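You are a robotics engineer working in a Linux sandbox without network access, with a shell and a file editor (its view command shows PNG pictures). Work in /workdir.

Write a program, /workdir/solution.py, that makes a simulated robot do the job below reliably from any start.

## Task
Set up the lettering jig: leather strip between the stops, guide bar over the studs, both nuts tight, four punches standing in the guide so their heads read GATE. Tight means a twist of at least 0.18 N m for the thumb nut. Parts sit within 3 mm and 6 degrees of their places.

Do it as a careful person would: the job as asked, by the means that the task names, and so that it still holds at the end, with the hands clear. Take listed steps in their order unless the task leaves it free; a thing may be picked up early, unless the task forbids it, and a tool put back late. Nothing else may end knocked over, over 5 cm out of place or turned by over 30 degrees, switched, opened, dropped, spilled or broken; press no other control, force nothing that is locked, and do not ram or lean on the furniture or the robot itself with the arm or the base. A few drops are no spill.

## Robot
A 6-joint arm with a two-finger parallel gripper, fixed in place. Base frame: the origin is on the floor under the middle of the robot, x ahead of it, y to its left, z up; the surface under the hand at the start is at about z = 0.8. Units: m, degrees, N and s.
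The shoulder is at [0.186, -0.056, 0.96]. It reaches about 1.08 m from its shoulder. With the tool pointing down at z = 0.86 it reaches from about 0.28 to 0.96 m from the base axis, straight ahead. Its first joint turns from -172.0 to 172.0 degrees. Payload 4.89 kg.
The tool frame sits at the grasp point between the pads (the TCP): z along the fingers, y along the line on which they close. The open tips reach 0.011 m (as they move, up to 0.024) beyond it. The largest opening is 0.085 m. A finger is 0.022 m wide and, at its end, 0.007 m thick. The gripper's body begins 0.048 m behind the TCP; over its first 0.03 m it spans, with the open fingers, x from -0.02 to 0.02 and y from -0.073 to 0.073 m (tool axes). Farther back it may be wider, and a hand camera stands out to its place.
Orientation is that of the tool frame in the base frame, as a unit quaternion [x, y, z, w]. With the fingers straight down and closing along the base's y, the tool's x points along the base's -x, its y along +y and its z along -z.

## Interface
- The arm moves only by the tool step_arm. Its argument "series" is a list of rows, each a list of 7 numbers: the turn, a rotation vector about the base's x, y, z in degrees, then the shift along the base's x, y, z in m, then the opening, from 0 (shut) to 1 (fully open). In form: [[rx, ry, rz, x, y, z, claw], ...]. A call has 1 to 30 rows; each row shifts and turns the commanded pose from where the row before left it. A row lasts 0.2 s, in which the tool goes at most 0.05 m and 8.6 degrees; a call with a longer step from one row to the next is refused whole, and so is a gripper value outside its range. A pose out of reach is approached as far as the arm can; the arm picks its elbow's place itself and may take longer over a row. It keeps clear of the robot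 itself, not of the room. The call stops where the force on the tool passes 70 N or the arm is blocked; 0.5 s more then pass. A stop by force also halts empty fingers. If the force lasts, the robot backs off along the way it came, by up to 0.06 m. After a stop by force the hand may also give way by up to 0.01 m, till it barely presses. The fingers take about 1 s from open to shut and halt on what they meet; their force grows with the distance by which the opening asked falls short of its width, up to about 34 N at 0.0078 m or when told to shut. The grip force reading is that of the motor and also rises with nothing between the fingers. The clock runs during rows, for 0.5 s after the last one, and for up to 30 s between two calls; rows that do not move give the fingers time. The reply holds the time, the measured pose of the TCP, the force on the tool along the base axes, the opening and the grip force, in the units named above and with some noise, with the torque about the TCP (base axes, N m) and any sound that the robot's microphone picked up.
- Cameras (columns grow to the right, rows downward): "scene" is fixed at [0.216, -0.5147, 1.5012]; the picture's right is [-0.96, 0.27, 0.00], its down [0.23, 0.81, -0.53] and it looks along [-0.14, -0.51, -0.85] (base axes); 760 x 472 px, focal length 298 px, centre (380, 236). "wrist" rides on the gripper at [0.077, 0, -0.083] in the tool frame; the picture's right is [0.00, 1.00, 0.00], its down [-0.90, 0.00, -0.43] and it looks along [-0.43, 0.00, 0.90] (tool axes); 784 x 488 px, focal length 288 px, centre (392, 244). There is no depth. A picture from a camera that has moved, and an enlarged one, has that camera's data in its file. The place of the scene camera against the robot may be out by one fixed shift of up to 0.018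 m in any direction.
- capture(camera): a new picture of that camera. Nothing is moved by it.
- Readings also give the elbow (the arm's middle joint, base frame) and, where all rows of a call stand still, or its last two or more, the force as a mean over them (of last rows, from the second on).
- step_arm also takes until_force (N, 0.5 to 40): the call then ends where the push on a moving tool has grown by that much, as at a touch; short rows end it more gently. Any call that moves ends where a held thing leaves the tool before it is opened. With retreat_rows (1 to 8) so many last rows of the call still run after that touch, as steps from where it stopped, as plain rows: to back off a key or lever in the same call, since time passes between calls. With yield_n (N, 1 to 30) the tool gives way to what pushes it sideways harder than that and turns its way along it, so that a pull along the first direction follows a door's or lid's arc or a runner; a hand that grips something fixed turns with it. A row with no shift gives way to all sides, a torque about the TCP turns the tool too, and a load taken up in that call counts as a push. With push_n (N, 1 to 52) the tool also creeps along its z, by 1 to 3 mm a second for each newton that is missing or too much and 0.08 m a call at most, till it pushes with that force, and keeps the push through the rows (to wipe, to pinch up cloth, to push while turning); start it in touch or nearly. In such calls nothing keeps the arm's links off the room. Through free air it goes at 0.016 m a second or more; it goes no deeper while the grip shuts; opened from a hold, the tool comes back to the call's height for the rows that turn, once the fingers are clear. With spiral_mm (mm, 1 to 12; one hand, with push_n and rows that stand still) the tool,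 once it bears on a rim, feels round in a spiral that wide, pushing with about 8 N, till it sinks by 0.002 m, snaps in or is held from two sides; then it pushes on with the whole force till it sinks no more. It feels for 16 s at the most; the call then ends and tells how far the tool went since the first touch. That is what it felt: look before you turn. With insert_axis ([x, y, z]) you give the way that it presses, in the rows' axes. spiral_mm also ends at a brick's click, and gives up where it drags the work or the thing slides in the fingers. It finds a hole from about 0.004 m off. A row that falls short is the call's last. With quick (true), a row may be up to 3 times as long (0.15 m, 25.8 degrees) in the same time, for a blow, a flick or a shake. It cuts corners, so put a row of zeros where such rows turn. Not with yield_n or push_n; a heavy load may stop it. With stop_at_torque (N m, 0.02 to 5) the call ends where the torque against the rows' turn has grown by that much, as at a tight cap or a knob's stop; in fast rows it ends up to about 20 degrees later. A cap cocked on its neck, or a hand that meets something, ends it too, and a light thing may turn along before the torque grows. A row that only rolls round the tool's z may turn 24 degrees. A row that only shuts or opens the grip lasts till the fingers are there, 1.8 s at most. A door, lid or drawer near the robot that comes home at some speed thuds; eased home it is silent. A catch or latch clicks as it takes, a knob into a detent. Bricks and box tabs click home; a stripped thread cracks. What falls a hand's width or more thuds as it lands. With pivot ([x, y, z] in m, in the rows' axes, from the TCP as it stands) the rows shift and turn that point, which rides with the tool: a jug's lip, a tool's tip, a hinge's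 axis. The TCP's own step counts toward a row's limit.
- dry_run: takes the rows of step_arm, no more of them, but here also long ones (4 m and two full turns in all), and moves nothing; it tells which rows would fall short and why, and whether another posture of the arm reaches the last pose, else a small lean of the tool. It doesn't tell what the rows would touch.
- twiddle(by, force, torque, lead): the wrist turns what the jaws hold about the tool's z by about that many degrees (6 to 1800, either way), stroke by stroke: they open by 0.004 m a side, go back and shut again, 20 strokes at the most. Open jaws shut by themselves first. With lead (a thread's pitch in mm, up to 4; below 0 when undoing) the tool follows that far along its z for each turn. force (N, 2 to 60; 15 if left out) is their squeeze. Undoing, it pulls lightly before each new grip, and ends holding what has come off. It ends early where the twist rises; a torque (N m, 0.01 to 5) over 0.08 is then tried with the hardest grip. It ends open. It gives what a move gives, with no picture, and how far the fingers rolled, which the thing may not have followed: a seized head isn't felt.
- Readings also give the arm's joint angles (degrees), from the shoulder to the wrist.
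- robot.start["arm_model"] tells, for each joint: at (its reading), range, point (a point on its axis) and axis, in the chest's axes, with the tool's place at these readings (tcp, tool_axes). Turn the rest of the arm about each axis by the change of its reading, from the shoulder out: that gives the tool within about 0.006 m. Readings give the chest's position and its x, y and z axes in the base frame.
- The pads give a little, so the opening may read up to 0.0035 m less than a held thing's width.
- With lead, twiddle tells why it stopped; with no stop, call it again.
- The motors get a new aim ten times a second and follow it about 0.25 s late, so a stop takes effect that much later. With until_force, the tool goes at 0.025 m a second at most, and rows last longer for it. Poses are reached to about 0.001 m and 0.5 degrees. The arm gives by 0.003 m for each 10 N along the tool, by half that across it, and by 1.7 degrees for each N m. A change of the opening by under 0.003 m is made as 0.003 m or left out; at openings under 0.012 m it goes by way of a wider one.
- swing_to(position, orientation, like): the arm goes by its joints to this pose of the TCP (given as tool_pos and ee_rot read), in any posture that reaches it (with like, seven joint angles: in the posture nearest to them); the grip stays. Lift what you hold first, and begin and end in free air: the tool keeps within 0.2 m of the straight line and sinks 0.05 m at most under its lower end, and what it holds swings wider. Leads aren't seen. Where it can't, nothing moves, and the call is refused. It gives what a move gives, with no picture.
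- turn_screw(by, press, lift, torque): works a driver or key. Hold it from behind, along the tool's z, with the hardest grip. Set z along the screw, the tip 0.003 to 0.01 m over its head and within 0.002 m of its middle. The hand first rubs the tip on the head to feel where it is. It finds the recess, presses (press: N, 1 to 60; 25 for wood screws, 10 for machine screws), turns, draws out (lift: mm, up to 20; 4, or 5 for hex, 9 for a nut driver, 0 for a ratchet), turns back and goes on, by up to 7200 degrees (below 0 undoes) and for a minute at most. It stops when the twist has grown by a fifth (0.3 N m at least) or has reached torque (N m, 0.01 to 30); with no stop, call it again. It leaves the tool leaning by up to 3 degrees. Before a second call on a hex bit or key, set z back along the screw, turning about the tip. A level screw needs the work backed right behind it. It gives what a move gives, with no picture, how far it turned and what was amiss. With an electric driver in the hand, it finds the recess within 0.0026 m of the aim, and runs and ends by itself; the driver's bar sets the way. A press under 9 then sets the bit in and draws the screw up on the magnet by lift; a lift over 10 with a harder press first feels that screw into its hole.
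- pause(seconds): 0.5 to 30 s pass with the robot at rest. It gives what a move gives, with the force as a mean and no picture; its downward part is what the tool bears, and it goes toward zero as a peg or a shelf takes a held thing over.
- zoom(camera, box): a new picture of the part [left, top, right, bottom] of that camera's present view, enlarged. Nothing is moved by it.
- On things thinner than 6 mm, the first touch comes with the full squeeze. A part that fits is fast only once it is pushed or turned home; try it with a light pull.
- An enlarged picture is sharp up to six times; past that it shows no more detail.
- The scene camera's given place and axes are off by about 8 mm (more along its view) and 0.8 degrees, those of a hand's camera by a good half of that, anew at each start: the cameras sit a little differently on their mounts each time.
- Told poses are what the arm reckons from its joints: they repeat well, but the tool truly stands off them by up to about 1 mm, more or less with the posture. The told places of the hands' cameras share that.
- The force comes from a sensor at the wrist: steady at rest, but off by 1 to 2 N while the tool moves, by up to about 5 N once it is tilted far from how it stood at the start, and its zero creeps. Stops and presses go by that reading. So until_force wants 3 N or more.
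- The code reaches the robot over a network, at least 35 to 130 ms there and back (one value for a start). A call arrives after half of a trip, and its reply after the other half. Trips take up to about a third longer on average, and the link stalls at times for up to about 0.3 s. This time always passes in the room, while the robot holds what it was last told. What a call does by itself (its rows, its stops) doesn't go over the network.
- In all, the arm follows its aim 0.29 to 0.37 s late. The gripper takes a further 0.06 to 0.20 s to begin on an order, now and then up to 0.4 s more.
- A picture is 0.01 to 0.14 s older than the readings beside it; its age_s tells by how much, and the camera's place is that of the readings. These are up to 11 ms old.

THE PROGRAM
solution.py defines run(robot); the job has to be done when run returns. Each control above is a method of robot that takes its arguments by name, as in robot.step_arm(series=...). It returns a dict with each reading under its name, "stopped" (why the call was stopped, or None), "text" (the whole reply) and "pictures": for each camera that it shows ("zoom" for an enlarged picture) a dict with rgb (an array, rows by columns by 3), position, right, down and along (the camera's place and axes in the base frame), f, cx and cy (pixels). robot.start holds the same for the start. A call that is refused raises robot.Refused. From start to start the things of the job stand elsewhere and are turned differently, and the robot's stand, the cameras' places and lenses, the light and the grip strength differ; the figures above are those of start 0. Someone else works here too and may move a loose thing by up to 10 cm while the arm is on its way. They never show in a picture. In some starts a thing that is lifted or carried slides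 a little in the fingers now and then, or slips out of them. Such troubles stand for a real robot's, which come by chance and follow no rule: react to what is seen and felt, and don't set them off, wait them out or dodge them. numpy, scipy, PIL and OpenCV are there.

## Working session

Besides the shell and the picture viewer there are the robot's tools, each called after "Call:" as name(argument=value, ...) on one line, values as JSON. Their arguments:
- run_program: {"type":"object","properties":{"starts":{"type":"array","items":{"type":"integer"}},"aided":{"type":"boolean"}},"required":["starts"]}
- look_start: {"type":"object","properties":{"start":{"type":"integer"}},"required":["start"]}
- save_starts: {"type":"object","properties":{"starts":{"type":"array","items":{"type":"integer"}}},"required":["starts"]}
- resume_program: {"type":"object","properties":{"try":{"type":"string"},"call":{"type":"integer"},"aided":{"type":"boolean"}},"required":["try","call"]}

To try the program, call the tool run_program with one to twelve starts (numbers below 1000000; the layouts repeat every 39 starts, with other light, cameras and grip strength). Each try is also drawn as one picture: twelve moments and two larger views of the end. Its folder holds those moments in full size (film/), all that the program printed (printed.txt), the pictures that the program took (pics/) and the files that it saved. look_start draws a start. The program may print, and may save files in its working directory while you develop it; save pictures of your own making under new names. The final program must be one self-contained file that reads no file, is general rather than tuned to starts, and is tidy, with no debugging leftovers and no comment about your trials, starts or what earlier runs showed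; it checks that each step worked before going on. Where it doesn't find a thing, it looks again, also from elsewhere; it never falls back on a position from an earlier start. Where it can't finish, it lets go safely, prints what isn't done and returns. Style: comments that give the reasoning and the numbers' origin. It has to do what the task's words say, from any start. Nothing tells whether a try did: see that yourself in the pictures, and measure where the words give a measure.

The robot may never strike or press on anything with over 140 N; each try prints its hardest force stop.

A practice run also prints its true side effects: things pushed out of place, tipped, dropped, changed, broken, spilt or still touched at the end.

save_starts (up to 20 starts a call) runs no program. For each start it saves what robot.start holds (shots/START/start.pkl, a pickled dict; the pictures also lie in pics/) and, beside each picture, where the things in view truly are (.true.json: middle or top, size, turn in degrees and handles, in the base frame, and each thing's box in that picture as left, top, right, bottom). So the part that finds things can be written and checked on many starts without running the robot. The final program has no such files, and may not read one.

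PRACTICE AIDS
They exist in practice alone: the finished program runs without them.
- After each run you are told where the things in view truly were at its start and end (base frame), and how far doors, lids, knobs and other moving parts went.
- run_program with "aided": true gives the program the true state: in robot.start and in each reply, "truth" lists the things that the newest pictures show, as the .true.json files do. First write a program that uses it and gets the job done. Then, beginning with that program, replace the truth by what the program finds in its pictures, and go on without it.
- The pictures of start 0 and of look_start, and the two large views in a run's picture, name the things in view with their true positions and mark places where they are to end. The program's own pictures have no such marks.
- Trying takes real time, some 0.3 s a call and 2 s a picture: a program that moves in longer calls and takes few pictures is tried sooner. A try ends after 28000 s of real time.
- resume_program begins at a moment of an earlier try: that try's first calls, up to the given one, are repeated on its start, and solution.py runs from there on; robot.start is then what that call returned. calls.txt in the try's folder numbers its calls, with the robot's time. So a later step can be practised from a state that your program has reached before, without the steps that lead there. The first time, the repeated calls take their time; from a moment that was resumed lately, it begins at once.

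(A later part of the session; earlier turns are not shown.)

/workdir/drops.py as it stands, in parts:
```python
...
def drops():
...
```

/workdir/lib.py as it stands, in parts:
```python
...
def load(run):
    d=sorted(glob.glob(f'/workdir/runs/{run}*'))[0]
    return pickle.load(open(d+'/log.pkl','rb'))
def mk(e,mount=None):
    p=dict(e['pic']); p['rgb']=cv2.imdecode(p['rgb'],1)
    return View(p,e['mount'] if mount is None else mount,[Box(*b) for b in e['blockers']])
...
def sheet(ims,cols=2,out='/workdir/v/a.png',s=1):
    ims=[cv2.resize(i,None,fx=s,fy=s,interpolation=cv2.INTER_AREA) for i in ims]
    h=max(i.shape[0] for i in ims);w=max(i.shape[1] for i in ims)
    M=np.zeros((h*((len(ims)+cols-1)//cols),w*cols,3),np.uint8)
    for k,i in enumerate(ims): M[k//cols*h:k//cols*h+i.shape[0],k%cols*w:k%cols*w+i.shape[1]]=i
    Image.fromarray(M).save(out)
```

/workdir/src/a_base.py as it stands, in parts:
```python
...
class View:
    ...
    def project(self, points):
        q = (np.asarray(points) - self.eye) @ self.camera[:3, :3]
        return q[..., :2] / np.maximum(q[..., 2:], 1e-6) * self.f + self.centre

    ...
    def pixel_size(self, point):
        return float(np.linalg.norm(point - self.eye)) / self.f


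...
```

```bash
cd /workdir && cat src/e_bench.py src/f_handle.py
```

```text
# ---------------------------------------------------------------- finding things on the desk

class Bench:
    """What is known of the things on the desk, and the looking that keeps it true."""

    def __init__(self, robot):
        self.hand = Hand(robot)
        self.where = {}         # name: Seen
        self.fresh = set()      # names of those measured since anything may have moved them
        self.lost = {}          # name: the place where it was last seen or held
        self.rack = []          # boxes
        self.yaws = {}          # name: the way in which its x last pointed
        self.middle = None      # where to begin a search
        self.load = None        # the name of the part in the fingers ...
        self.held = None        # ... and its pose in the tool frame

    # -- room to move in

    def carried(self, tool):
        return Seen(self.where[self.load].shape, tool @ self.held)

    def obstacles(self, *but):
        return self.rack + [b for name, seen in self.where.items()
                            if name not in but and name != self.load for b in bulk(seen)]

    def raised(self, T):
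        """Tool pose T, lifted until the hand clears all parts by 12 mm."""
        level = max([DESK + (RACK_FLOOR + PUNCH[2]) * MM]
                    + [corners([b])[:, 2].max() for b in self.obstacles()]) + 0.012
        for _ in range(3):
            lowest = corners(placed(T, hand_boxes(self.hand.opening)))[:, 2].min()
            T = shift(z=max(level - lowest, 0)) @ T
            T = reachable(T, carry(T, [0, 0, 0.04]))
        return T

    def rise(self):
        hand = self.hand
        goal = self.raised(hand.aim)
        if goal[2, 3] - hand.aim[2, 3] > 0.002:
            if abs(tilt_of(goal) - tilt_of(hand.aim)) > 0.5:    # clear of the part before it leans
                hand.move(shift(z=min(0.02, goal[2, 3] - hand.aim[2, 3])) @ hand.aim)
            hand.move(goal)

    def travel(self, goal):
        """Takes the empty hand to the goal or, if that lies low, to the clear level over it."""
        self.rise()
        self.hand.move(self.raised(goal))

    def ferry(self, goal):
        """Takes the load to just over the goal. It goes slowly and no higher than it has to,
        so that it comes to no harm and stays near if it slips."""
        hand, cell = self.hand, 0.004
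        # Unknown things between the parts are flat; the highest is the strip's 10 mm rest.
        ground = np.full((701, 701), DESK + 0.012, np.float32)
        tops = filled(self.obstacles(), 0.003)
        np.maximum.at(ground, tuple(np.rint(tops[:, :2].T / cell).astype(int) + 350), tops[:, 2])
        ground = cv2.dilate(ground, cv2.getStructuringElement(cv2.MORPH_ELLIPSE, (7, 7)))
        body = filled(hand_boxes(hand.opening) + bulk(self.carried(np.eye(4))), 0.008)
        way = [hand.aim] + hand.way_to(goal, 0.014)
        levels = []
        for T in way:
            points = carry(T, body)
            under = ground[tuple(np.rint(points[:, :2].T / cell).astype(int) + 350)]
            levels.append(T[2, 3] + (under + 0.008 - points[:, 2]).max())
        # The arm cuts corners: it is up a row early, and climbs by 15 mm a row at the most.
        rows = np.arange(len(way))
        levels = (levels - 0.015 * np.maximum(np.abs(rows - rows[:, None]) - 1, 0)).max(1)
        way = [reachable(shift(z=level - T[2, 3]) @ T, T[:3, 3]) for T, level in zip(way, levels)]
        hand.fly(hand.way_to(way[0], 0.012) + way)

    # -- looking

    def look(self, points, *subjects):
        """A picture of the points; all known things but its subjects may be in the way."""
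        blockers = self.obstacles(*subjects)
        if self.load and self.load not in subjects:
            blockers += bulk(self.carried(self.hand.pose))
        return self.hand.look(points).behind(blockers)

    def free_view(self):
        self.rise()
        self.hand.set_opening(MAX_OPENING)

    def outlooks(self, centre):
        """Goes to one place after another from which to see the desk around `centre`."""
        self.free_view()
        outward = unit((centre - SHOULDER) * [1, 1, 0])
        left = np.cross([0, 0, 1], outward)
        for out, side in ((0.05, 0), (-0.1, 0.17), (-0.1, -0.17), (0.1, 0.15), (0.1, -0.15)):
            target = np.array([*(centre + out * outward + side * left)[:2], DESK])
            target += outward * max(0.58 - np.linalg.norm((target - SHOULDER)[:2]), 0)
            self.travel(self.hand.viewpoint(target, yaw_for(target), 0.44))
            yield self.hand.look(), target

    def others(self, name):
        """The places of the parts that look like this one."""
        return [seen for other, seen in self.where.items()
                if other != name and SHAPES[other][0] is SHAPES[name][0]]

    def named(self, name, view, seen):
        """The part, if it is the one asked for: a punch goes by its letter."""
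        if seen is None or seen.shape is not STANDING_PUNCH:
            return seen
        letter, T = read_letter(view, seen.pose)
        return Seen(seen.shape, T) if letter == name else None

    def spot(self, name, view, centre, radius=0.35):
        """Looks for a part in a wide view, and makes sure in enlarged ones."""
        found = []
        for shape in SHAPES[name]:
            cell = 0.002 if shape.radius > 0.04 else 0.0012
            found += [(score, Seen(shape, T)) for score, T in
                      guesses(view, shape, centre, radius, cell, shape.levels, count=30)]
        found = [seen for score, seen in sorted(found, key=lambda guess: -guess[0])
                 if score > 0.52 and 0.3 < apart(seen.pose, pose(SHOULDER)) < 1.05
                 and all(apart(seen.pose, other.pose) > 0.014 for other in self.others(name))]
        for guess in found[:5]:
            close = self.look(corners(bulk(guess), 0.015), name)
            seen = self.named(name, close, measure([close], guess, 0.008))
            if seen:
                self.remember(name, seen)
                return True
        return False

    def remember(self, name, seen):
        """Jig and bar look the same from both ends; their x is kept the same way round."""
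        if name in ("jig", "bar"):
            seen = Seen(seen.shape, aligned(seen.pose, self.yaws.get(name, 0), 180))
            self.yaws[name] = yaw_of(seen.pose)
        self.where[name] = seen

    def search(self, name):
        if name in self.where:
            self.lost[name] = self.where.pop(name).pose[:3, 3]
        centre = self.lost.get(name, self.middle)
        for view, target in self.outlooks(centre):
            if self.spot(name, view, (centre + target) / 2):
                return
        raise Trouble(f"the {name} is nowhere to be seen")

    def inspect(self, name):
        """Measures a part from two sides; gives whether it was about where last seen."""
        near, hand = self.where[name], self.hand
        self.free_view()
        target = top_of(near)
        yaw = yaw_for(target)
        if near.shape.radius > 0.04:        # a long part shows best between the fingers
            yaw = yaw_of(aligned(near.pose, yaw, 180))
        swings = sorted((-30, 30), key=lambda s: abs(wrap(yaw + s - yaw_of(hand.aim))))
        views = []
        for swing in swings:
            self.travel(hand.viewpoint(target, yaw + swing, 0.16 + 0.6 * near.shape.radius))
            views.append(self.look(corners(bulk(near), 0.018), name))
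        seen = self.named(name, views[-1], measure(views, near))
        if seen:
            self.remember(name, seen)
            self.fresh.add(name)
        return bool(seen)

    def locate(self, name):
        """A fresh measure of a part, wherever it now is."""
        if name in self.where and (name in self.fresh or self.inspect(name)):
            return self.where[name]
        for _ in range(2):
            self.search(name)
            if self.inspect(name):
                return self.where[name]
        raise Trouble(f"the {name} could not be measured")

    # -- getting to know the desk

    def find_bar(self, pictures):
        """The bar's blue shows from afar. Failing that, the reach is swept from above."""
        spots = [p for name in ("wrist", "scene") for p in blue_spots(View(pictures[name]))]
        first = bearing(self.hand.pose[:3, 3])
        sweep = [heading(np.clip(first + a, -150, 150)) * 0.6 + [0, 0, DESK]
                 for a in (0, 35, -35, 70, -70, 105, -105, 140, -140)]
        for centre in spots[:3] + sweep:
            view, _ = next(self.outlooks(centre))
            if any(self.spot("bar", view, p, 0.03) for p in blue_spots(view)):
                self.middle = self.where["bar"].pose[:3, 3]
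                return
        raise Trouble("the guide bar is nowhere to be seen")

    def calibrate(self):
        """The camera sits up to some 8 mm off its told place. Views of the bar from all
        round agree only with the true one."""
        hand = self.hand
        for _ in range(3):
            views, singles = [], []
            for last, distance, side in ((0, 0.30, 0.09), (120, 0.22, 0), (-40, 0.22, -0.06),
                                         (-120, 0.22, 0)):
                bar = self.where["bar"]
                target = top_of(bar)
                self.travel(hand.viewpoint(target, yaw_for(target, last), distance) @ shift(y=side))
                views.append(self.look(corners(bulk(bar), 0.025), "bar"))
                singles.append(measure(views[-1:], bar, 0.025))
                if singles[-1] is None:
                    self.search("bar")
                    break
            else:
                mount, T, error = fit_mount(views, bar_edges, [s.pose for s in singles])
                if error < 0.22:            # mm; a bar that stood still gives about 0.1
                    hand.mount = mount
                    self.remember("bar", Seen(UPRIGHT_BAR, T))
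                    return
        raise Trouble("the hand's camera could not be calibrated")

    def survey(self):
        """Notes where all parts are, so that the hand can keep clear of them."""
        for view, target in itertools.islice(self.outlooks(self.middle), 3):
            for name in SHAPES:
                if name not in self.where and name not in WORD:
                    self.spot(name, view, target)
            self.spot_punches(view, target)
            if len(self.where) == len(SHAPES):
                break

    def spot_punches(self, view, centre):
        found = guesses(view, STANDING_PUNCH, centre, 0.35, 0.0012, STANDING_PUNCH.levels, count=30)
        for score, T in found[:6]:
            known = [self.where[letter].pose for letter in WORD if letter in self.where]
            if score < 0.52 or len(known) == len(WORD) or any(apart(T, K) < 0.014 for K in known):
                continue
            guess = Seen(STANDING_PUNCH, T)
            close = self.hand.look(corners(bulk(guess), 0.015))
            seen = measure([close], guess, 0.008)
            letter, T = read_letter(close, seen.pose) if seen else (None, None)
            if letter:
                self.where[letter] = Seen(STANDING_PUNCH, T)
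        # The rack, 84 x 84 x 20, is four such blocks, each round a punch.
        self.rack = [block(18, 18, 15)._replace(pose=self.where[letter].pose)
                     for letter in WORD if letter in self.where]


# ---------------------------------------------------------------- handling parts

# How a part is taken: its width, the fingertips' height over its underside, how far from
# its middle they may sit (all mm), and its edges as they show in the fingers.
Grip = namedtuple("Grip", "width tips offsets edges")
GRIPS = {
    FLAT_STRIP: Grip(31, -1.5, (0, 10, -10, 20, -20), strip_edges),
    UPRIGHT_BAR: Grip(30, 4, (0, 12, -12, 25, -25, 40, -40), bar_edges),
    UPRIGHT_NUT: Grip(27.5, 4.5, (0,), nut_edges),
    STANDING_PUNCH: Grip(14, 32, (0,), punch_edges),
}


def tool_on(T, grip, along=0.0, lean=0.0):
    """The tool's pose on a part at pose T, leant about the line on which the pads close."""
    above = 0.3 * max(grip.tips, 0) * MM
    return (T @ shift(along * MM, 0, grip.tips * MM + above) @ turn(ry=lean) @ turn(rx=180)
            @ shift(z=above - tip_reach(grip.width * MM)))


def levelled(T):
    """A tilt that is within the error of measuring is none."""
    return flat(T[:3, 3], yaw_of(T)) if tilt_of(T) < 2.5 else T


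class Handler(Bench):
    """Takes parts up and puts them in their seats."""

    def choose_grasp(self, name, seat=None):
        """The tool pose and opening with the most room for the fingers, the least lean and
        an easy wrist. A `seat` is a pose that the part must reach in the same grip."""
        shape, T = self.where[name]
        grip, obstacles, T = GRIPS[shape], self.obstacles(name), levelled(T)
        near = [b for b in obstacles if apart(b.pose, T) < 0.25]
        # Only a punch stands so far out that the tool has to lean to reach it.
        leans = (0, 5, -5, 10, -10, 15, -15, 20, -20, 25, -25) if shape is STANDING_PUNCH else (0,)
        choices = []
        for slack in (12, 7):
            opening = (grip.width + slack) * MM
            fingers = filled(finger_boxes(opening))
            for spin, along, lean in itertools.product(
                    range(0, 360, 180 if shape.period else 15), grip.offsets, leans):
                tool = tool_on(T @ turn(rz=spin), grip, along, lean)
                needed = [tool, shift(z=0.02) @ tool]
                if seat is not None:
                    needed.append(shift(z=0.03) @ seat @ inv(T) @ tool)
                postures = [posture(P) for P in needed]
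                wrist = max(abs(p.last) for p in postures)
                if wrist > 165 or min(p.spare for p in postures) < SPARE_REACH:
                    continue
                room = min(clearance(carry(tool, fingers), near) / MM, 3)
                cost = (-4 * room + 0.3 * (12 - slack) + 0.1 * abs(along) + 0.2 * abs(lean)
                        + 0.02 * wrist + 0.1 * max(wrist - 90, 0))
                choices.append((cost, tool, opening))
        if not choices:
            raise Trouble(f"the {name} is out of reach")
        return min(choices, key=lambda choice: choice[0])[1:]

    def take(self, name, tool, opening):
        hand, seen = self.hand, self.where[name]
        self.fresh -= {name, "jig"}
        self.travel(tool)
        hand.set_opening(opening)
        touched = hand.feel(shift(z=0.006) @ tool)
        if not touched:
            hand.settle(shift(z=0.006) @ tool, 0.7)
            touched = hand.feel(tool, stride=0.002)
        # Beside a strip that lies flat the tips stop on the desk, which is deep enough.
        if touched and hand.pose[2, 3] > tool[2, 3] + 0.0025:
            raise Trouble("the fingers met something on the way down")
        hand.set_opening(0)
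        if abs(hand.opening / MM - GRIPS[seen.shape].width) > 3.5:
            raise Trouble(f"the fingers closed to {hand.opening / MM:.0f} mm")
        # The pads draw the part to their middle and turn it square to them.
        held = inv(hand.pose) @ levelled(seen.pose)
        if seen.shape.period:
            held = held @ turn(rz=wrap(yaw_of(held), 180))
        held[1, 3] = 0
        self.load, self.held = name, held

    def pick(self, name, seat=None):
        self.locate(name)
        self.take(name, *self.choose_grasp(name, seat))

    def let_go(self):
        hand = self.hand
        if self.load:
            self.where[self.load] = self.carried(hand.pose)
        if hand.grip == 0:
            hand.set_opening(hand.opening + 0.010)
        self.load = None
        self.rise()

    def check_load(self, view):
        """Measures the load again, as it may have slid. The pads leave it free only to
        shift along them and to turn about the line between them."""
        hand = self.hand
        seen = self.carried(hand.pose)
        grip = GRIPS[seen.shape]
        if hand.opening < (grip.width - 6) * MM:
            raise Trouble("it slipped out of the fingers")
        view = view.behind(self.obstacles(*SHAPES))
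        freedom = (0.5, 3, 0.5, 3, 0.5, 1.5)
        best = refine([view], grip.edges, seen.pose, freedom)
        if best.support < 0.8:
            pads = carry(hand.pose, [0, 0, tip_reach(hand.opening) - 0.008])
            for swing, x, z in itertools.product((0, -6, 6, -14, 14), (0, -5, 5), (0, 4, 9)):
                slid = about(pads, turn(*(swing * hand.pose[:3, 1]))) @ seen.pose
                slid = pose(hand.pose[:3, :3] @ [x * MM, 0, z * MM]) @ slid
                fit = refine([view], grip.edges, slid, freedom)
                if fit.support > best.support + 0.03:
                    best = fit
        if best.support > 0.6:
            self.held = inv(hand.pose) @ best.pose

    def tool_for(self, seat):
        """The tool pose that has the load in this seat."""
        shape = self.where[self.load].shape
        if shape is not STANDING_PUNCH:
            turned = yaw_for(seat[:3, 3]) + yaw_of(turn(rx=180) @ self.held)
            seat = aligned(seat, turned, shape.period)
        return seat @ inv(self.held)

    def gap(self, seat):
        return (self.hand.pose @ self.held)[2, 3] - seat[2, 3]

    def insert(self, base, place, entry):
        """Lowers the load to `place` in the base's frame; the last `entry` of the way is
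        guided by stops, studs or a socket."""
        hand = self.hand
        for _ in range(3):
            seat = self.where[base].pose @ place
            self.ferry(self.tool_for(seat))
            if hand.feel(shift(z=entry + 0.005) @ self.tool_for(seat)):
                hand.move(shift(z=0.008) @ hand.aim)
            # Load and base in one close picture: the camera's errors cancel.
            view = hand.look(corners(bulk(self.carried(hand.pose)), 0.025))
            self.check_load(view)
            view = view.behind(self.obstacles(base) + bulk(self.carried(hand.pose)))
            shape, T = self.where[base]
            fit = refine([view], shape.edges, T, (0, 0, 0.2, 0.5, 0.5, 0), (1.2, 0.7, 0.5))
            if fit.support < 0.4:      # little of it shows past the load
                raise Trouble(f"the {base} is no longer where it was")
            self.where[base] = Seen(shape, fit.pose)
            seat = fit.pose @ place
            goal = self.tool_for(seat)
            if not hand.feel(shift(z=entry + 0.003) @ goal):
                hand.settle(hand.aim)
                if self.lower(goal, seat, entry):
                    return
        raise Trouble("it does not go into its place")

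    def lower(self, goal, seat, entry):
        """Gives whether the load went home. One that only rubs goes on under a firmer push.
        Where it bears on a rim, or on the shoulder under a stud's thread, the hand feels
        round for the way in."""
        hand = self.hand
        hand.feel(shift(z=-0.003) @ goal, 5, 0.002)
        if self.gap(seat) > 0.004:
            hand.feel(shift(z=-0.003 - self.gap(seat)) @ hand.aim, 10, 0.002)
        if self.gap(seat) > 0.004 and entry > 0.008:
            hand.step([np.zeros(6)] * 5, push_n=8, spiral_mm=2.5, insert_axis=[0, 0, -1])
        return self.gap(seat) < 0.004
```

```bash
cd /workdir && cat src/g_job.py src/z_dev.py x_drop.py tr.sh lib.py drops.py; ls
```

```text
# ---------------------------------------------------------------- the job

NUT_SEAT = BAR_SEAT + BAR[2]    # mm over the desk; the thread takes some 6.5 mm above that
THREAD_START = NUT_SEAT + 6.5
PITCH = 1.1                     # mm, as the nuts sink
SNUG = 0.08                     # N m; a free nut runs at 0.03
TIGHT = 0.30                    # N m, well over the 0.18 asked, as the reading wavers by 0.05
STUDS = dict(zip(NUTS, (-STUD_X, STUD_X)))

Offset = namedtuple("Offset", "aside up turned tilted")


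def offset(T, place, period):
    """How far pose T is from its place: mm sideways, mm up, degrees turned and tilted."""
    off = inv(place) @ T
    return Offset(np.hypot(*off[:2, 3]) / MM, off[2, 3] / MM,
                  abs(wrap(yaw_of(off), period)) if period else 0.0, tilt_of(off))


class Job(Handler):

    def __init__(self, robot):
        super().__init__(robot)
        self.reading = None     # the way in which the word runs, as a yaw
        self.started = set()    # nuts that have been turned on their studs
        self.tight = False

    # -- what is done

    def by_the_jig(self, name):
        """Whether a part lies on or against the jig; only then is it measured anew."""
        if name not in self.where:
            self.locate(name)
        for look in (self.where.get, self.locate):
            if clearance(filled(bulk(look(name))), bulk(self.locate("jig"))[:1]) > 0.03:
                return False
        return True

    def off_seat(self, name, x, z):
        """The offset of a part from the place (mm) in the jig's frame."""
        seen = self.locate(name)
        return offset(seen.pose, self.locate("jig").pose @ shift(x * MM, 0, z * MM),
                      seen.shape.period)

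    def strip_is_laid(self):
        if not self.by_the_jig("strip"):
            return False
        # The pocket leaves it 1.5 mm all round; beyond that it rides on a stop.
        outline = carry(inv(self.locate("jig").pose) @ self.locate("strip").pose,
                        STRIP_TOP[:, :3] * MM) / MM
        over = (np.abs(outline[:, :2]).max(0) - STRIP[:2]).max()
        return over < 1.8 and self.off_seat("strip", 0, PLATE[2]).up < 1.2

    def bar_is_laid(self):
        if not self.by_the_jig("bar"):
            return False
        # Over a strip that rides on a stop it lies 1.5 mm higher and tilts by 4 degrees.
        off = self.off_seat("bar", 0, BAR_SEAT)
        return off.aside < 2.5 and off.up < 1.2 and off.turned < 2 and off.tilted < 2

    def nut_height(self, name):
        """Mm between a nut and its seat on the bar; None if it is not on its stud."""
        if self.by_the_jig(name):
            off = self.off_seat(name, STUDS[name], NUT_SEAT)
            if off.aside < 3 and off.up < THREAD_START - NUT_SEAT + 2.5:
                return off.up
        return None

    def socket(self, letter):
        """A punch's place in the frame of the bar."""
        bar = self.where["bar"].pose
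        if self.reading is None:    # the jig has no front: the word runs as the rack's letters do
            self.reading = yaw_of(aligned(bar, yaw_of(self.locate(letter).pose), 180))
        return inv(bar) @ aligned(bar, self.reading, 180) @ shift(SOCKETS[WORD.index(letter)] * MM)

    def punch_stands(self, letter):
        if not self.by_the_jig(letter):
            return False
        off = offset(self.locate(letter).pose, self.locate("bar").pose @ self.socket(letter), 360)
        return off.aside < 2.5 and off.up < 2.5 and off.turned < 6

    def next_step(self):
        """The first step that the things, as they are seen now, still need."""
        if not self.started and not self.bar_is_laid():
            if self.by_the_jig("bar"):
                return self.set_aside, "bar"
            return (self.lay_bar, "bar") if self.strip_is_laid() else (self.lay_strip, "strip")
        if not self.tight:
            for name in NUTS:
                height = self.nut_height(name)
                if height is None:
                    return self.start_nut, name
                if height > 2.0:
                    return self.run_down, name
            return self.tighten, "nuts"
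        for letter in WORD:
            if not self.punch_stands(letter):
                return self.stand_punch, letter
        return None

    # -- the steps

    def lay_strip(self, name):
        self.pick(name)
        self.insert("jig", shift(z=PLATE[2] * MM), (STOP_TOP - PLATE[2]) * MM)
        self.let_go()

    def lay_bar(self, name):
        self.pick(name)
        self.insert("jig", shift(z=BAR_SEAT * MM), (STUD_TOP - BAR_SEAT) * MM)
        self.let_go()

    def set_aside(self, name):
        self.pick(name)
        self.put_back()
        self.let_go()

    def start_nut(self, name):
        self.pick(name)
        self.insert("jig", shift(STUDS[name] * MM, 0, THREAD_START * MM),
                    (STUD_TOP - THREAD_START) * MM)
        self.let_go()

    def turn_nut(self, name, degrees, torque):
        """Turns a nut on its stud; gives the twist that stopped it and the degrees rolled."""
        hand, grip = self.hand, GRIPS[UPRIGHT_NUT]
        middle = self.where[name].pose[:3, 3]
        self.started.add(name)
        self.fresh -= {name, "jig", "bar"}
        # Strokes of 150 degrees from here keep the camera on the robot's side.
        tool = tool_on(flat(middle, yaw_for(middle, -75 * np.sign(degrees))), grip)
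        if apart(hand.pose, tool) > 0.003 or hand.pose[2, 3] > tool[2, 3] + 0.005:
            self.travel(tool)
            hand.set_opening((grip.width + 12) * MM)
            if hand.feel(tool) and hand.pose[2, 3] > tool[2, 3] + 0.002:
                raise Trouble("the fingers met something on the way down")
        hand.move(tool)
        hand.settle(tool)
        twist, rolled = hand.twiddle(degrees, torque, PITCH * np.sign(degrees))
        if twist <= SNUG:       # on a tight nut the pads slip round
            sunk = np.sign(degrees) * rolled / 360 * PITCH * MM
            self.where[name] = Seen(UPRIGHT_NUT, shift(z=-sunk) @ self.where[name].pose)
        return twist, rolled

    def run_down(self, name):
        """Brings a nut to about a millimetre over the bar. The studs stand beyond the strip's
        ends, so one nut screwed home alone would rock the bar up at the other end."""
        left = (self.nut_height(name) - 1.3) / PITCH * 360
        while left > 30:
            twist, rolled = self.turn_nut(name, min(left, 900), TIGHT)
            if twist:
                raise Trouble(f"the {name} sticks on its way down")
            left -= max(rolled, 60)

    def screw_to(self, name, torque):
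        for _ in range(4):
            twist, _ = self.turn_nut(name, 720, torque)
            if twist >= min(torque, 0.23):
                return
        raise Trouble(f"the {name} does not come tight")

    def tighten(self, _):
        """The first nut to bear rocks the bar until the other stops it, and so ends too low
        by a sixth of that one's gap (their levers are 21 and 127 mm). Eased off by that
        much, it lets the other come down on a level bar; then both clamp alike."""
        first, second = NUTS
        self.screw_to(second, SNUG)
        self.turn_nut(second, -150, TIGHT)
        self.screw_to(first, SNUG)
        for name in (second, first) * 2:
            self.screw_to(name, TIGHT)
        self.tight = True

    def stand_punch(self, letter):
        bar = self.locate("bar").pose
        place = self.socket(letter)
        self.pick(letter, bar @ place)
        self.insert("bar", place, BAR[2] * MM)
        self.let_go()
        self.fresh.discard("bar")

    def put_back(self):
        goal = self.tool_for(self.homes[self.load])
        self.ferry(goal)
        self.hand.feel(shift(z=-0.003) @ goal, 5, 0.003)

    def recover(self):
        hand = self.hand
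        self.fresh.clear()
        if self.load and hand.opening > 0.008:
            self.put_back()
        elif self.load:         # it fell somewhere under the hand
            del self.where[self.load]
            self.lost[self.load] = hand.pose[:3, 3]
            self.load = None
        self.let_go()

    def do(self):
        self.find_bar(self.hand.robot.start["pictures"])
        self.calibrate()
        self.survey()
        self.homes = {name: seen.pose for name, seen in self.where.items()}
        troubles = 0
        for _ in range(30):
            try:
                step = self.next_step()
                if step is None:
                    break
                step[0](step[1])
            except Trouble as trouble:
                print(trouble)
                troubles += 1
                if troubles > 3:
                    raise
                self.recover()
        self.rise()


def run(robot):
    job = Job(robot)
    try:
        job.do()
    except (Trouble, robot.Refused) as trouble:
        print("not done:", trouble)

# ================= DEV =================
import pickle as _pk, traceback as _tb, functools as _ft
np.set_printoptions(suppress=True, linewidth=220, precision=2)
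_LOG=[]; _F=open('dev.txt','w'); _H=[None]
def _d(*a): print(('%6.1f'%_H[0].reply['clock']) if _H[0] else '',*a,file=_F,flush=True)
def ps(T): return f"[{T[0,3]*1e3:.1f} {T[1,3]*1e3:.1f} {T[2,3]*1e3:.1f} y{yaw_of(T):.1f} t{tilt_of(T):.1f}]"
def pv(T): return str(np.r_[Rotation.from_matrix(T[:3,:3]).as_rotvec(degrees=True),T[:3,3]*1e3].round(1))
def _wrap(owner,name,after=None,before=None):
    f=owner[name] if isinstance(owner,dict) else getattr(owner,name)
    @_ft.wraps(f)
    def g(*a,**k):
        if before: before(*a,**k)
        r=f(*a,**k)
        if after: after(r,*a,**k)
        return r
    if isinstance(owner,dict): owner[name]=g
    else: setattr(owner,name,g)
def _sn(s): return [k for k,v in globals().items() if v is s][0]
def _looked(v,self,*a,**k):
    pic=dict(position=v.told[:3,3],right=v.told[:3,0],down=v.told[:3,1],along=v.told[:3,2],f=v.f,cx=v.centre[0]+.5,cy=v.centre[1]+.5,rgb=cv2.imencode('.png',v.rgb.astype(np.uint8))[1])
    _LOG.append(dict(tag=_tb.extract_stack()[-4].name,pic=pic,pose=self.pose,opening=self.opening,mount=self.mount,blockers=[tuple(b) for b in v.blockers],fits=[],truth=getattr(self,'truth',None)))
    v.idx=len(_LOG)-1
_wrap(Hand,'look',_looked)
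def _noted(_,self,r):
    self.reply=r; _H[0]=self
    if 'truth' in r: self.truth=r['truth']
    if self.stopped: _d('   stop:',self.stopped.replace('stopped in row ','r').replace('the force on the tool changed by as much as was asked','touch').split('; the commanded')[0][:110],ps(self.pose),r['force'],'w%.1f'%(self.opening*1e3))
_wrap(Hand,'note',_noted)
_last=[None]
def _refined(f,views,model,guess,*a,**k):
    if _last[0] is None or f.support>_last[0].support: _last[0]=f
    for v in views:
        if hasattr(v,'idx'): _LOG[v.idx]['fits'].append((model.__name__,guess,f.pose,f.support,[tuple(b) for b in v.blockers]))
    if _tb.extract_stack()[-3].name in('insert','sight'): _d('  refit',[v.idx for v in views],model.__name__,pv(inv(guess)@f.pose),'s%.2f'%f.support,f.seen)
_wrap(globals(),'refine',_refined)
def _m0(*a,**k): _last[0]=None
def _measured(r,views,near,*a,**k):
    f=_last[0]; _d('  meas',[v.idx for v in views],_sn(near.shape),'OK' if r else 'NO',*(() if f is None else (ps(f.pose),'s%.2f'%f.support,f.seen,'d%.1f'%(apart(f.pose,near.pose)*1e3))))
_wrap(globals(),'measure',_measured,_m0)
_wrap(globals(),'fit_mount',lambda r,*a:_d('mount',pv(r[0]),'%.3f'%r[2]))
_wrap(globals(),'read_letter',lambda r,*a:_d('   letter',r[0],'%.0f'%yaw_of(r[1])))
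_wrap(globals(),'offset',lambda r,*a:_d('  offset',np.array(r)))
_wrap(Handler,'check_load',lambda r,s,v:_d('  held',v.idx,pv(turn(rx=180)@s.held),[round(f[3],2) for f in _LOG[v.idx]['fits']][:1],max([round(f[3],2) for f in _LOG[v.idx]['fits']],default=0)))
_wrap(Handler,'take',lambda r,s,n,t,o:_d('  took',n,pv(turn(rx=180)@s.held),'w%.1f'%(s.hand.opening*1e3),np.array(posture(t))*[1,1,1e3],'o%.0f'%(o*1e3)))
_wrap(Handler,'lower',lambda r,s,g,seat,e:_d('  lowered',r,'gap %.1f'%(s.gap(seat)*1e3),pv(inv(g)@s.hand.pose)),lambda s,g,seat,e:_d('  hover',pv(inv(g)@s.hand.pose)))
_wrap(Hand,'twiddle',lambda r,s,*a:_d('  twiddle',np.array(a),r,s.reply['strokes'],ps(s.pose),s.reply['joint angles'][-1]))
def _stepped(r,s,rows,**o):
    if 'push_n' in o: _d('   push:',s.reply['text'].replace('\n',' ')[-260:])
_wrap(Hand,'step',_stepped)
_wrap(Job,'next_step',lambda r,s:_d('==',*((r[0].__name__,r[1]) if r else ('DONE',))))
_wrap(Job,'recover',None,lambda s:_d('!! recover',_tb.format_exc(0).strip()[-100:]))
_wrap(Bench,'search',None,lambda s,n:_d(' search',n))
def _loosetest(_,self,*a):
    h=self.hand
    for name in NUTS:
        mid=self.locate(name).pose[:3,3]; tool=tool_on(flat(mid,yaw_for(mid)),GRIPS[UPRIGHT_NUT])
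        self.travel(tool); h.set_opening(.04); h.feel(tool); h.settle(tool); h.set_opening(0); out=[]
        for k in range(12):
            h.step([[0,0,4,0,0,0],[0]*6]); out.append('%.2f/%.0f'%(-h.reply['moment'][2],h.opening*1e4-260))
            if h.reply['moment'][2]<-0.25: break
        _d('  LOOSEN',name,'%.2f'%((mid[2]-0.837)*1e3),' '.join(out)); h.aim=h.pose; h.set_opening(.04)
        self.screw_to(name,TIGHT)
LOOSETEST=0
if LOOSETEST: _wrap(Job,'tighten',_loosetest)
_run=run
def run(robot):
    try: _run(robot)
    except Exception: _d(_tb.format_exc()); print(_tb.format_exc()[-700:])
    finally: _pk.dump((_LOG,robot.start.get('truth')),open('log.pkl','wb'))

def _run(robot):
    job=Job(robot); h=job.hand
    job.find_bar(robot.start['pictures']); job.calibrate(); job.survey()
    rng=np.random.default_rng(int(abs(job.where['bar'].pose[0,3])*1e4)%1000)
    rack=np.mean([job.where[l].pose[:3,3] for l in WORD if l in job.where],0)
    names=list(NUTS)+list(WORD)
    if rng.random()<0.5: job.lay_strip('strip'); job.locate('jig'); job.lay_bar('bar'); job.locate('bar')
    else: names=['strip','bar']+names
    for name in names:
        try:
            job.locate('jig'); job.pick(name); jig=job.where['jig'].pose
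            u=rng.random(); p0=job.where[name].pose[:3,3]
            if u<0.45: p=carry(jig,[rng.uniform(-.09,.09),rng.uniform(-.04,.04),0])
            elif u<0.7 and name in WORD: p=p0+[*rng.uniform(-.015,.015,2),0]
            else: p=p0+(jig[:3,3]-p0)*rng.uniform(.15,.5)
            goal=shift(*(p-p0)[:2])@h.aim
            job.ferry(goal); up=shift(z=rng.uniform(0.005,.03))@h.aim
            if name in NUTS or name=='bar':
                ax=unit(np.cross([0,0,1],up[:3,3]*[1,1,0])) if name in NUTS else up[:3,0]
                up=about(up[:3,3],turn(*(-ax*rng.uniform(25,50))))@shift(z=.03)@up
            h.move(up); h.set_opening(0.085); job.load=None; del job.where[name]; robot.pause(seconds=1.5)
        except Trouble as t:
            _d('trouble',t); p=h.pose[:3,3]; job.load=None; job.where.pop(name,None)
        job.fresh.clear(); job.free_view(); c=np.array([p[0],p[1],DESK+.015]); ids=[]
        for last in (-100,0,100):
            job.travel(h.viewpoint(c,yaw_for(c,last),0.30))
            v=job.look(c+0.11*np.array([heading(a) for a in range(0,360,30)])); ids.append(v.idx)
        _LOG[ids[0]]['drop']=(name,c,ids,{k:(_sn(s.shape),s.pose) for k,s in job.where.items()})
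        _d('DROP',name,c,ids)
#!/bin/sh
# tr.sh RUN FROM TO : trace between two clock times
d=$(ls -d /workdir/runs/$1* | head -1)
awk -v a=${2:-0} -v b=${3:-99999} '($1+0>=a && $1+0<=b) || $1+0==0' $d/dev.txt | sed 's/; the commanded pose now lies on the row.s line, as far along as the tool got//; s/  */ /g' | grep -v "${X:-zzzz}" | cut -c1-170
import glob,os,pickle
from PIL import Image, ImageDraw
for f in sorted(glob.glob('/workdir/src/[a-y]_*.py')): exec(compile(open(f).read(),f,'exec'))
np.set_printoptions(suppress=True, linewidth=220, precision=2)
def ps(T): return f"[{T[0,3]*1e3:.1f} {T[1,3]*1e3:.1f} {T[2,3]*1e3:.1f} yaw {yaw_of(T):.2f} tilt {tilt_of(T):.2f}]"
def pv(T): return str(np.r_[Rotation.from_matrix(T[:3,:3]).as_rotvec(degrees=True),T[:3,3]*1e3].round(2))
def load(run):
    d=sorted(glob.glob(f'/workdir/runs/{run}*'))[0]
    return pickle.load(open(d+'/log.pkl','rb'))
def mk(e,mount=None):
    p=dict(e['pic']); p['rgb']=cv2.imdecode(p['rgb'],1)
    return View(p,e['mount'] if mount is None else mount,[Box(*b) for b in e['blockers']])
def draw(v,items=(),s=1,text='',boxes=()):
    im=cv2.resize(v.rgb.clip(0,255).astype(np.uint8),None,fx=s,fy=s,interpolation=cv2.INTER_CUBIC)
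    cols=[(255,0,0),(0,255,0),(255,0,255),(0,255,255)]
    for k,(model,T) in enumerate(items):
        e=model(carry(inv(T),v.eye)/MM) if callable(model) else model; W=carry(T,e[:,:3]*MM); W=W[v.sees(W)]
        for a in v.project(W): cv2.circle(im,(int(round((a[0]+.5)*s-.5)),int(round((a[1]+.5)*s-.5))),1,cols[k%4],-1)
    for b in boxes:
        c=np.array(list(itertools.product(*zip(b.lo,b.hi)))); h=cv2.convexHull((v.project(carry(b.pose,c))*s).clip(-5000,5000).astype(np.int32)); cv2.polylines(im,[h],True,(0,255,255),1)
    cv2.putText(im,text,(4,14),0,.45,(255,255,0),1)
    return im
def sheet(ims,cols=2,out='/workdir/v/a.png',s=1):
    ims=[cv2.resize(i,None,fx=s,fy=s,interpolation=cv2.INTER_AREA) for i in ims]
    h=max(i.shape[0] for i in ims);w=max(i.shape[1] for i in ims)
    M=np.zeros((h*((len(ims)+cols-1)//cols),w*cols,3),np.uint8)
    for k,i in enumerate(ims): M[k//cols*h:k//cols*h+i.shape[0],k%cols*w:k%cols*w+i.shape[1]]=i
    Image.fromarray(M).save(out)
from lib import *
NM={'strip':'leather strip','bar':'guide bar','first nut':'thumb nut','second nut':'thumb nut'}
def drops():
    out=[]
    for d in sorted(glob.glob('runs/018_start*')):
        L,_=pickle.load(open(d+'/log.pkl','rb')); prev=[]
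        for e in L:
            if 'drop' not in e: continue
            name,c,ids,known=e['drop']; nm=NM.get(name,'letter punch'); th=[]
            for i in ids:
                t=L[i]['truth']; t=t['things'] if isinstance(t,dict) else t
                th+=[x for x in t if x['name']==nm]
            th=[x for x in th if all(np.linalg.norm(np.array(x['centre'][:2])-P[:2,3])>.009 for k,(s,P) in known.items() if k not in('jig','bar','strip')) and all(np.linalg.norm(np.array(x['centre'])-p)>.003 for p in prev)]
            th.sort(key=lambda x:np.linalg.norm(np.array(x['centre'])-c))
            if th and np.linalg.norm(np.array(th[0]['centre'])-c)<.16:
                out.append((d[-2:],name,c,[L[i] for i in ids],known,th[0])); prev.append(np.array(th[0]['centre']))
    return out
if __name__=='__main__':
    D=drops(); pickle.dump(D,open('v/drops.pkl','wb')); ims=[]
    for k,(d,name,c,es,known,t) in enumerate(D):
        v=mk(es[1]); p=v.project(np.array(t['centre'])); r=(0.1 if name in('bar','strip') else 0.045 if name in WORD else 0.025)/v.pixel_size(np.array(t['centre']))
        im=cv2.resize(cv2.getRectSubPix(v.rgb.astype(np.uint8),(int(2*r),int(2*r)),tuple(map(float,np.clip(p,0,v.size-1)))),(140,140),interpolation=cv2.INTER_CUBIC)
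        cv2.putText(im,f"{k} {name[:3]} t{t['tilt']} d{np.linalg.norm((t['centre']-c)[:2])*1e3:.0f}",(1,11),0,.4,(255,255,0),1); ims.append(im)
    sheet(ims,10); print(len(D))
__pycache__
build.sh
dev0.py
drops.py
exp1.py
exp2.py
exp3.py
lib.py
m2.py
meas.py
mont.py
ortho.py
pics
runs
sheet.py
shots
show.py
solution.py
src
src_011
start0
t1.py
t10.py
t11.py
t12.py
t2.py
t20.py
t3.py
t4.py
t5.py
t6.py
t7.py
t8.py
t9.py
tab.py
tr.sh
v
x_drop.py
x_tight.py
```

```bash
cd /workdir && cat > t30.py <<'EOF'
from lib import *
D=pickle.load(open('v/drops.pkl','rb'))
ims=[]
for k,(d,name,c,es,known,t) in enumerate(D):
    if 'nut' in name and t['tilt']>20:
        print(k,t)
        for e in es:
            v=mk(e); p=v.project(np.array(t['centre'])); r=0.024/v.pixel_size(np.array(t['centre']))
            ims.append(cv2.resize(cv2.getRectSubPix(v.rgb.astype(np.uint8),(int(2*r),int(2*r)),tuple(map(float,np.clip(p,0,v.size-1)))),(200,200),interpolation=cv2.INTER_CUBIC))
sheet(ims,6)
print([(k,n[:3],t['tilt']) for k,(d,n,c,es,kn,t) in enumerate(D)])
EOF
python3 t30.py; ls shots | head -50 | tr '\n' ' '; nproc
```

```text
10 {'name': 'thumb nut', 'centre': [0.274, -0.664, 0.813], 'size': [0.028, 0.028, 0.016], 'yaw': 104.0, 'tilt': 90, 'foot_top_z': [0.795, 0.831]}
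11 {'name': 'thumb nut', 'centre': [0.373, -0.761, 0.808], 'size': [0.028, 0.028, 0.016], 'yaw': 59.0, 'tilt': 180, 'foot_top_z': [0.8, 0.816]}
17 {'name': 'thumb nut', 'centre': [0.336, -0.57, 0.813], 'size': [0.028, 0.028, 0.016], 'yaw': -128.0, 'tilt': 90, 'foot_top_z': [0.795, 0.831]}
18 {'name': 'thumb nut', 'centre': [0.413, -0.513, 0.826], 'size': [0.028, 0.028, 0.016], 'yaw': 150.0, 'tilt': 180, 'foot_top_z': [0.818, 0.834]}
32 {'name': 'thumb nut', 'centre': [0.274, 0.552, 0.81], 'size': [0.028, 0.028, 0.016], 'yaw': -101.0, 'tilt': 170, 'foot_top_z': [0.799, 0.821]}
[(0, 'str', 0), (1, 'bar', 0), (2, 'fir', 0), (3, 'sec', 0), (4, 'G', 90), (5, 'A', 118), (6, 'T', 90), (7, 'E', 90), (8, 'str', 12), (9, 'bar', 4), (10, 'fir', 90), (11, 'sec', 180), (12, 'A', 90), (13, 'T', 72), (14, 'E', 0), (15, 'str', 10), (16, 'bar', 0), (17, 'fir', 90), (18, 'sec', 180), (19, 'A', 90), (20, 'E', 0), (21, 'str', 0), (22, 'bar', 0), (23, 'fir', 0), (24, 'sec', 0), (25, 'G', 0), (26, 'A', 113), (27, 'T', 90), (28, 'E', 0), (29, 'str', 0), (30, 'bar', 180), (31, 'fir', 0), (32, 'sec', 170), (33, 'G', 0), (34, 'A', 15), (35, 'T', 90), (36, 'E', 15), (37, 'fir', 0), (38, 'sec', 0), (39, 'G', 90), (40, 'A', 0), (41, 'T', 90), (42, 'E', 0), (43, 'str', 12), (44, 'bar', 0), (45, 'fir', 0)]
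0 1 10 11 12 13 14 15 16 17 18 19 2 20 21 22 23 24 25 26 27 28 29 3 30 31 32 33 34 35 36 37 38 4 5 6 7 8 9 2
```

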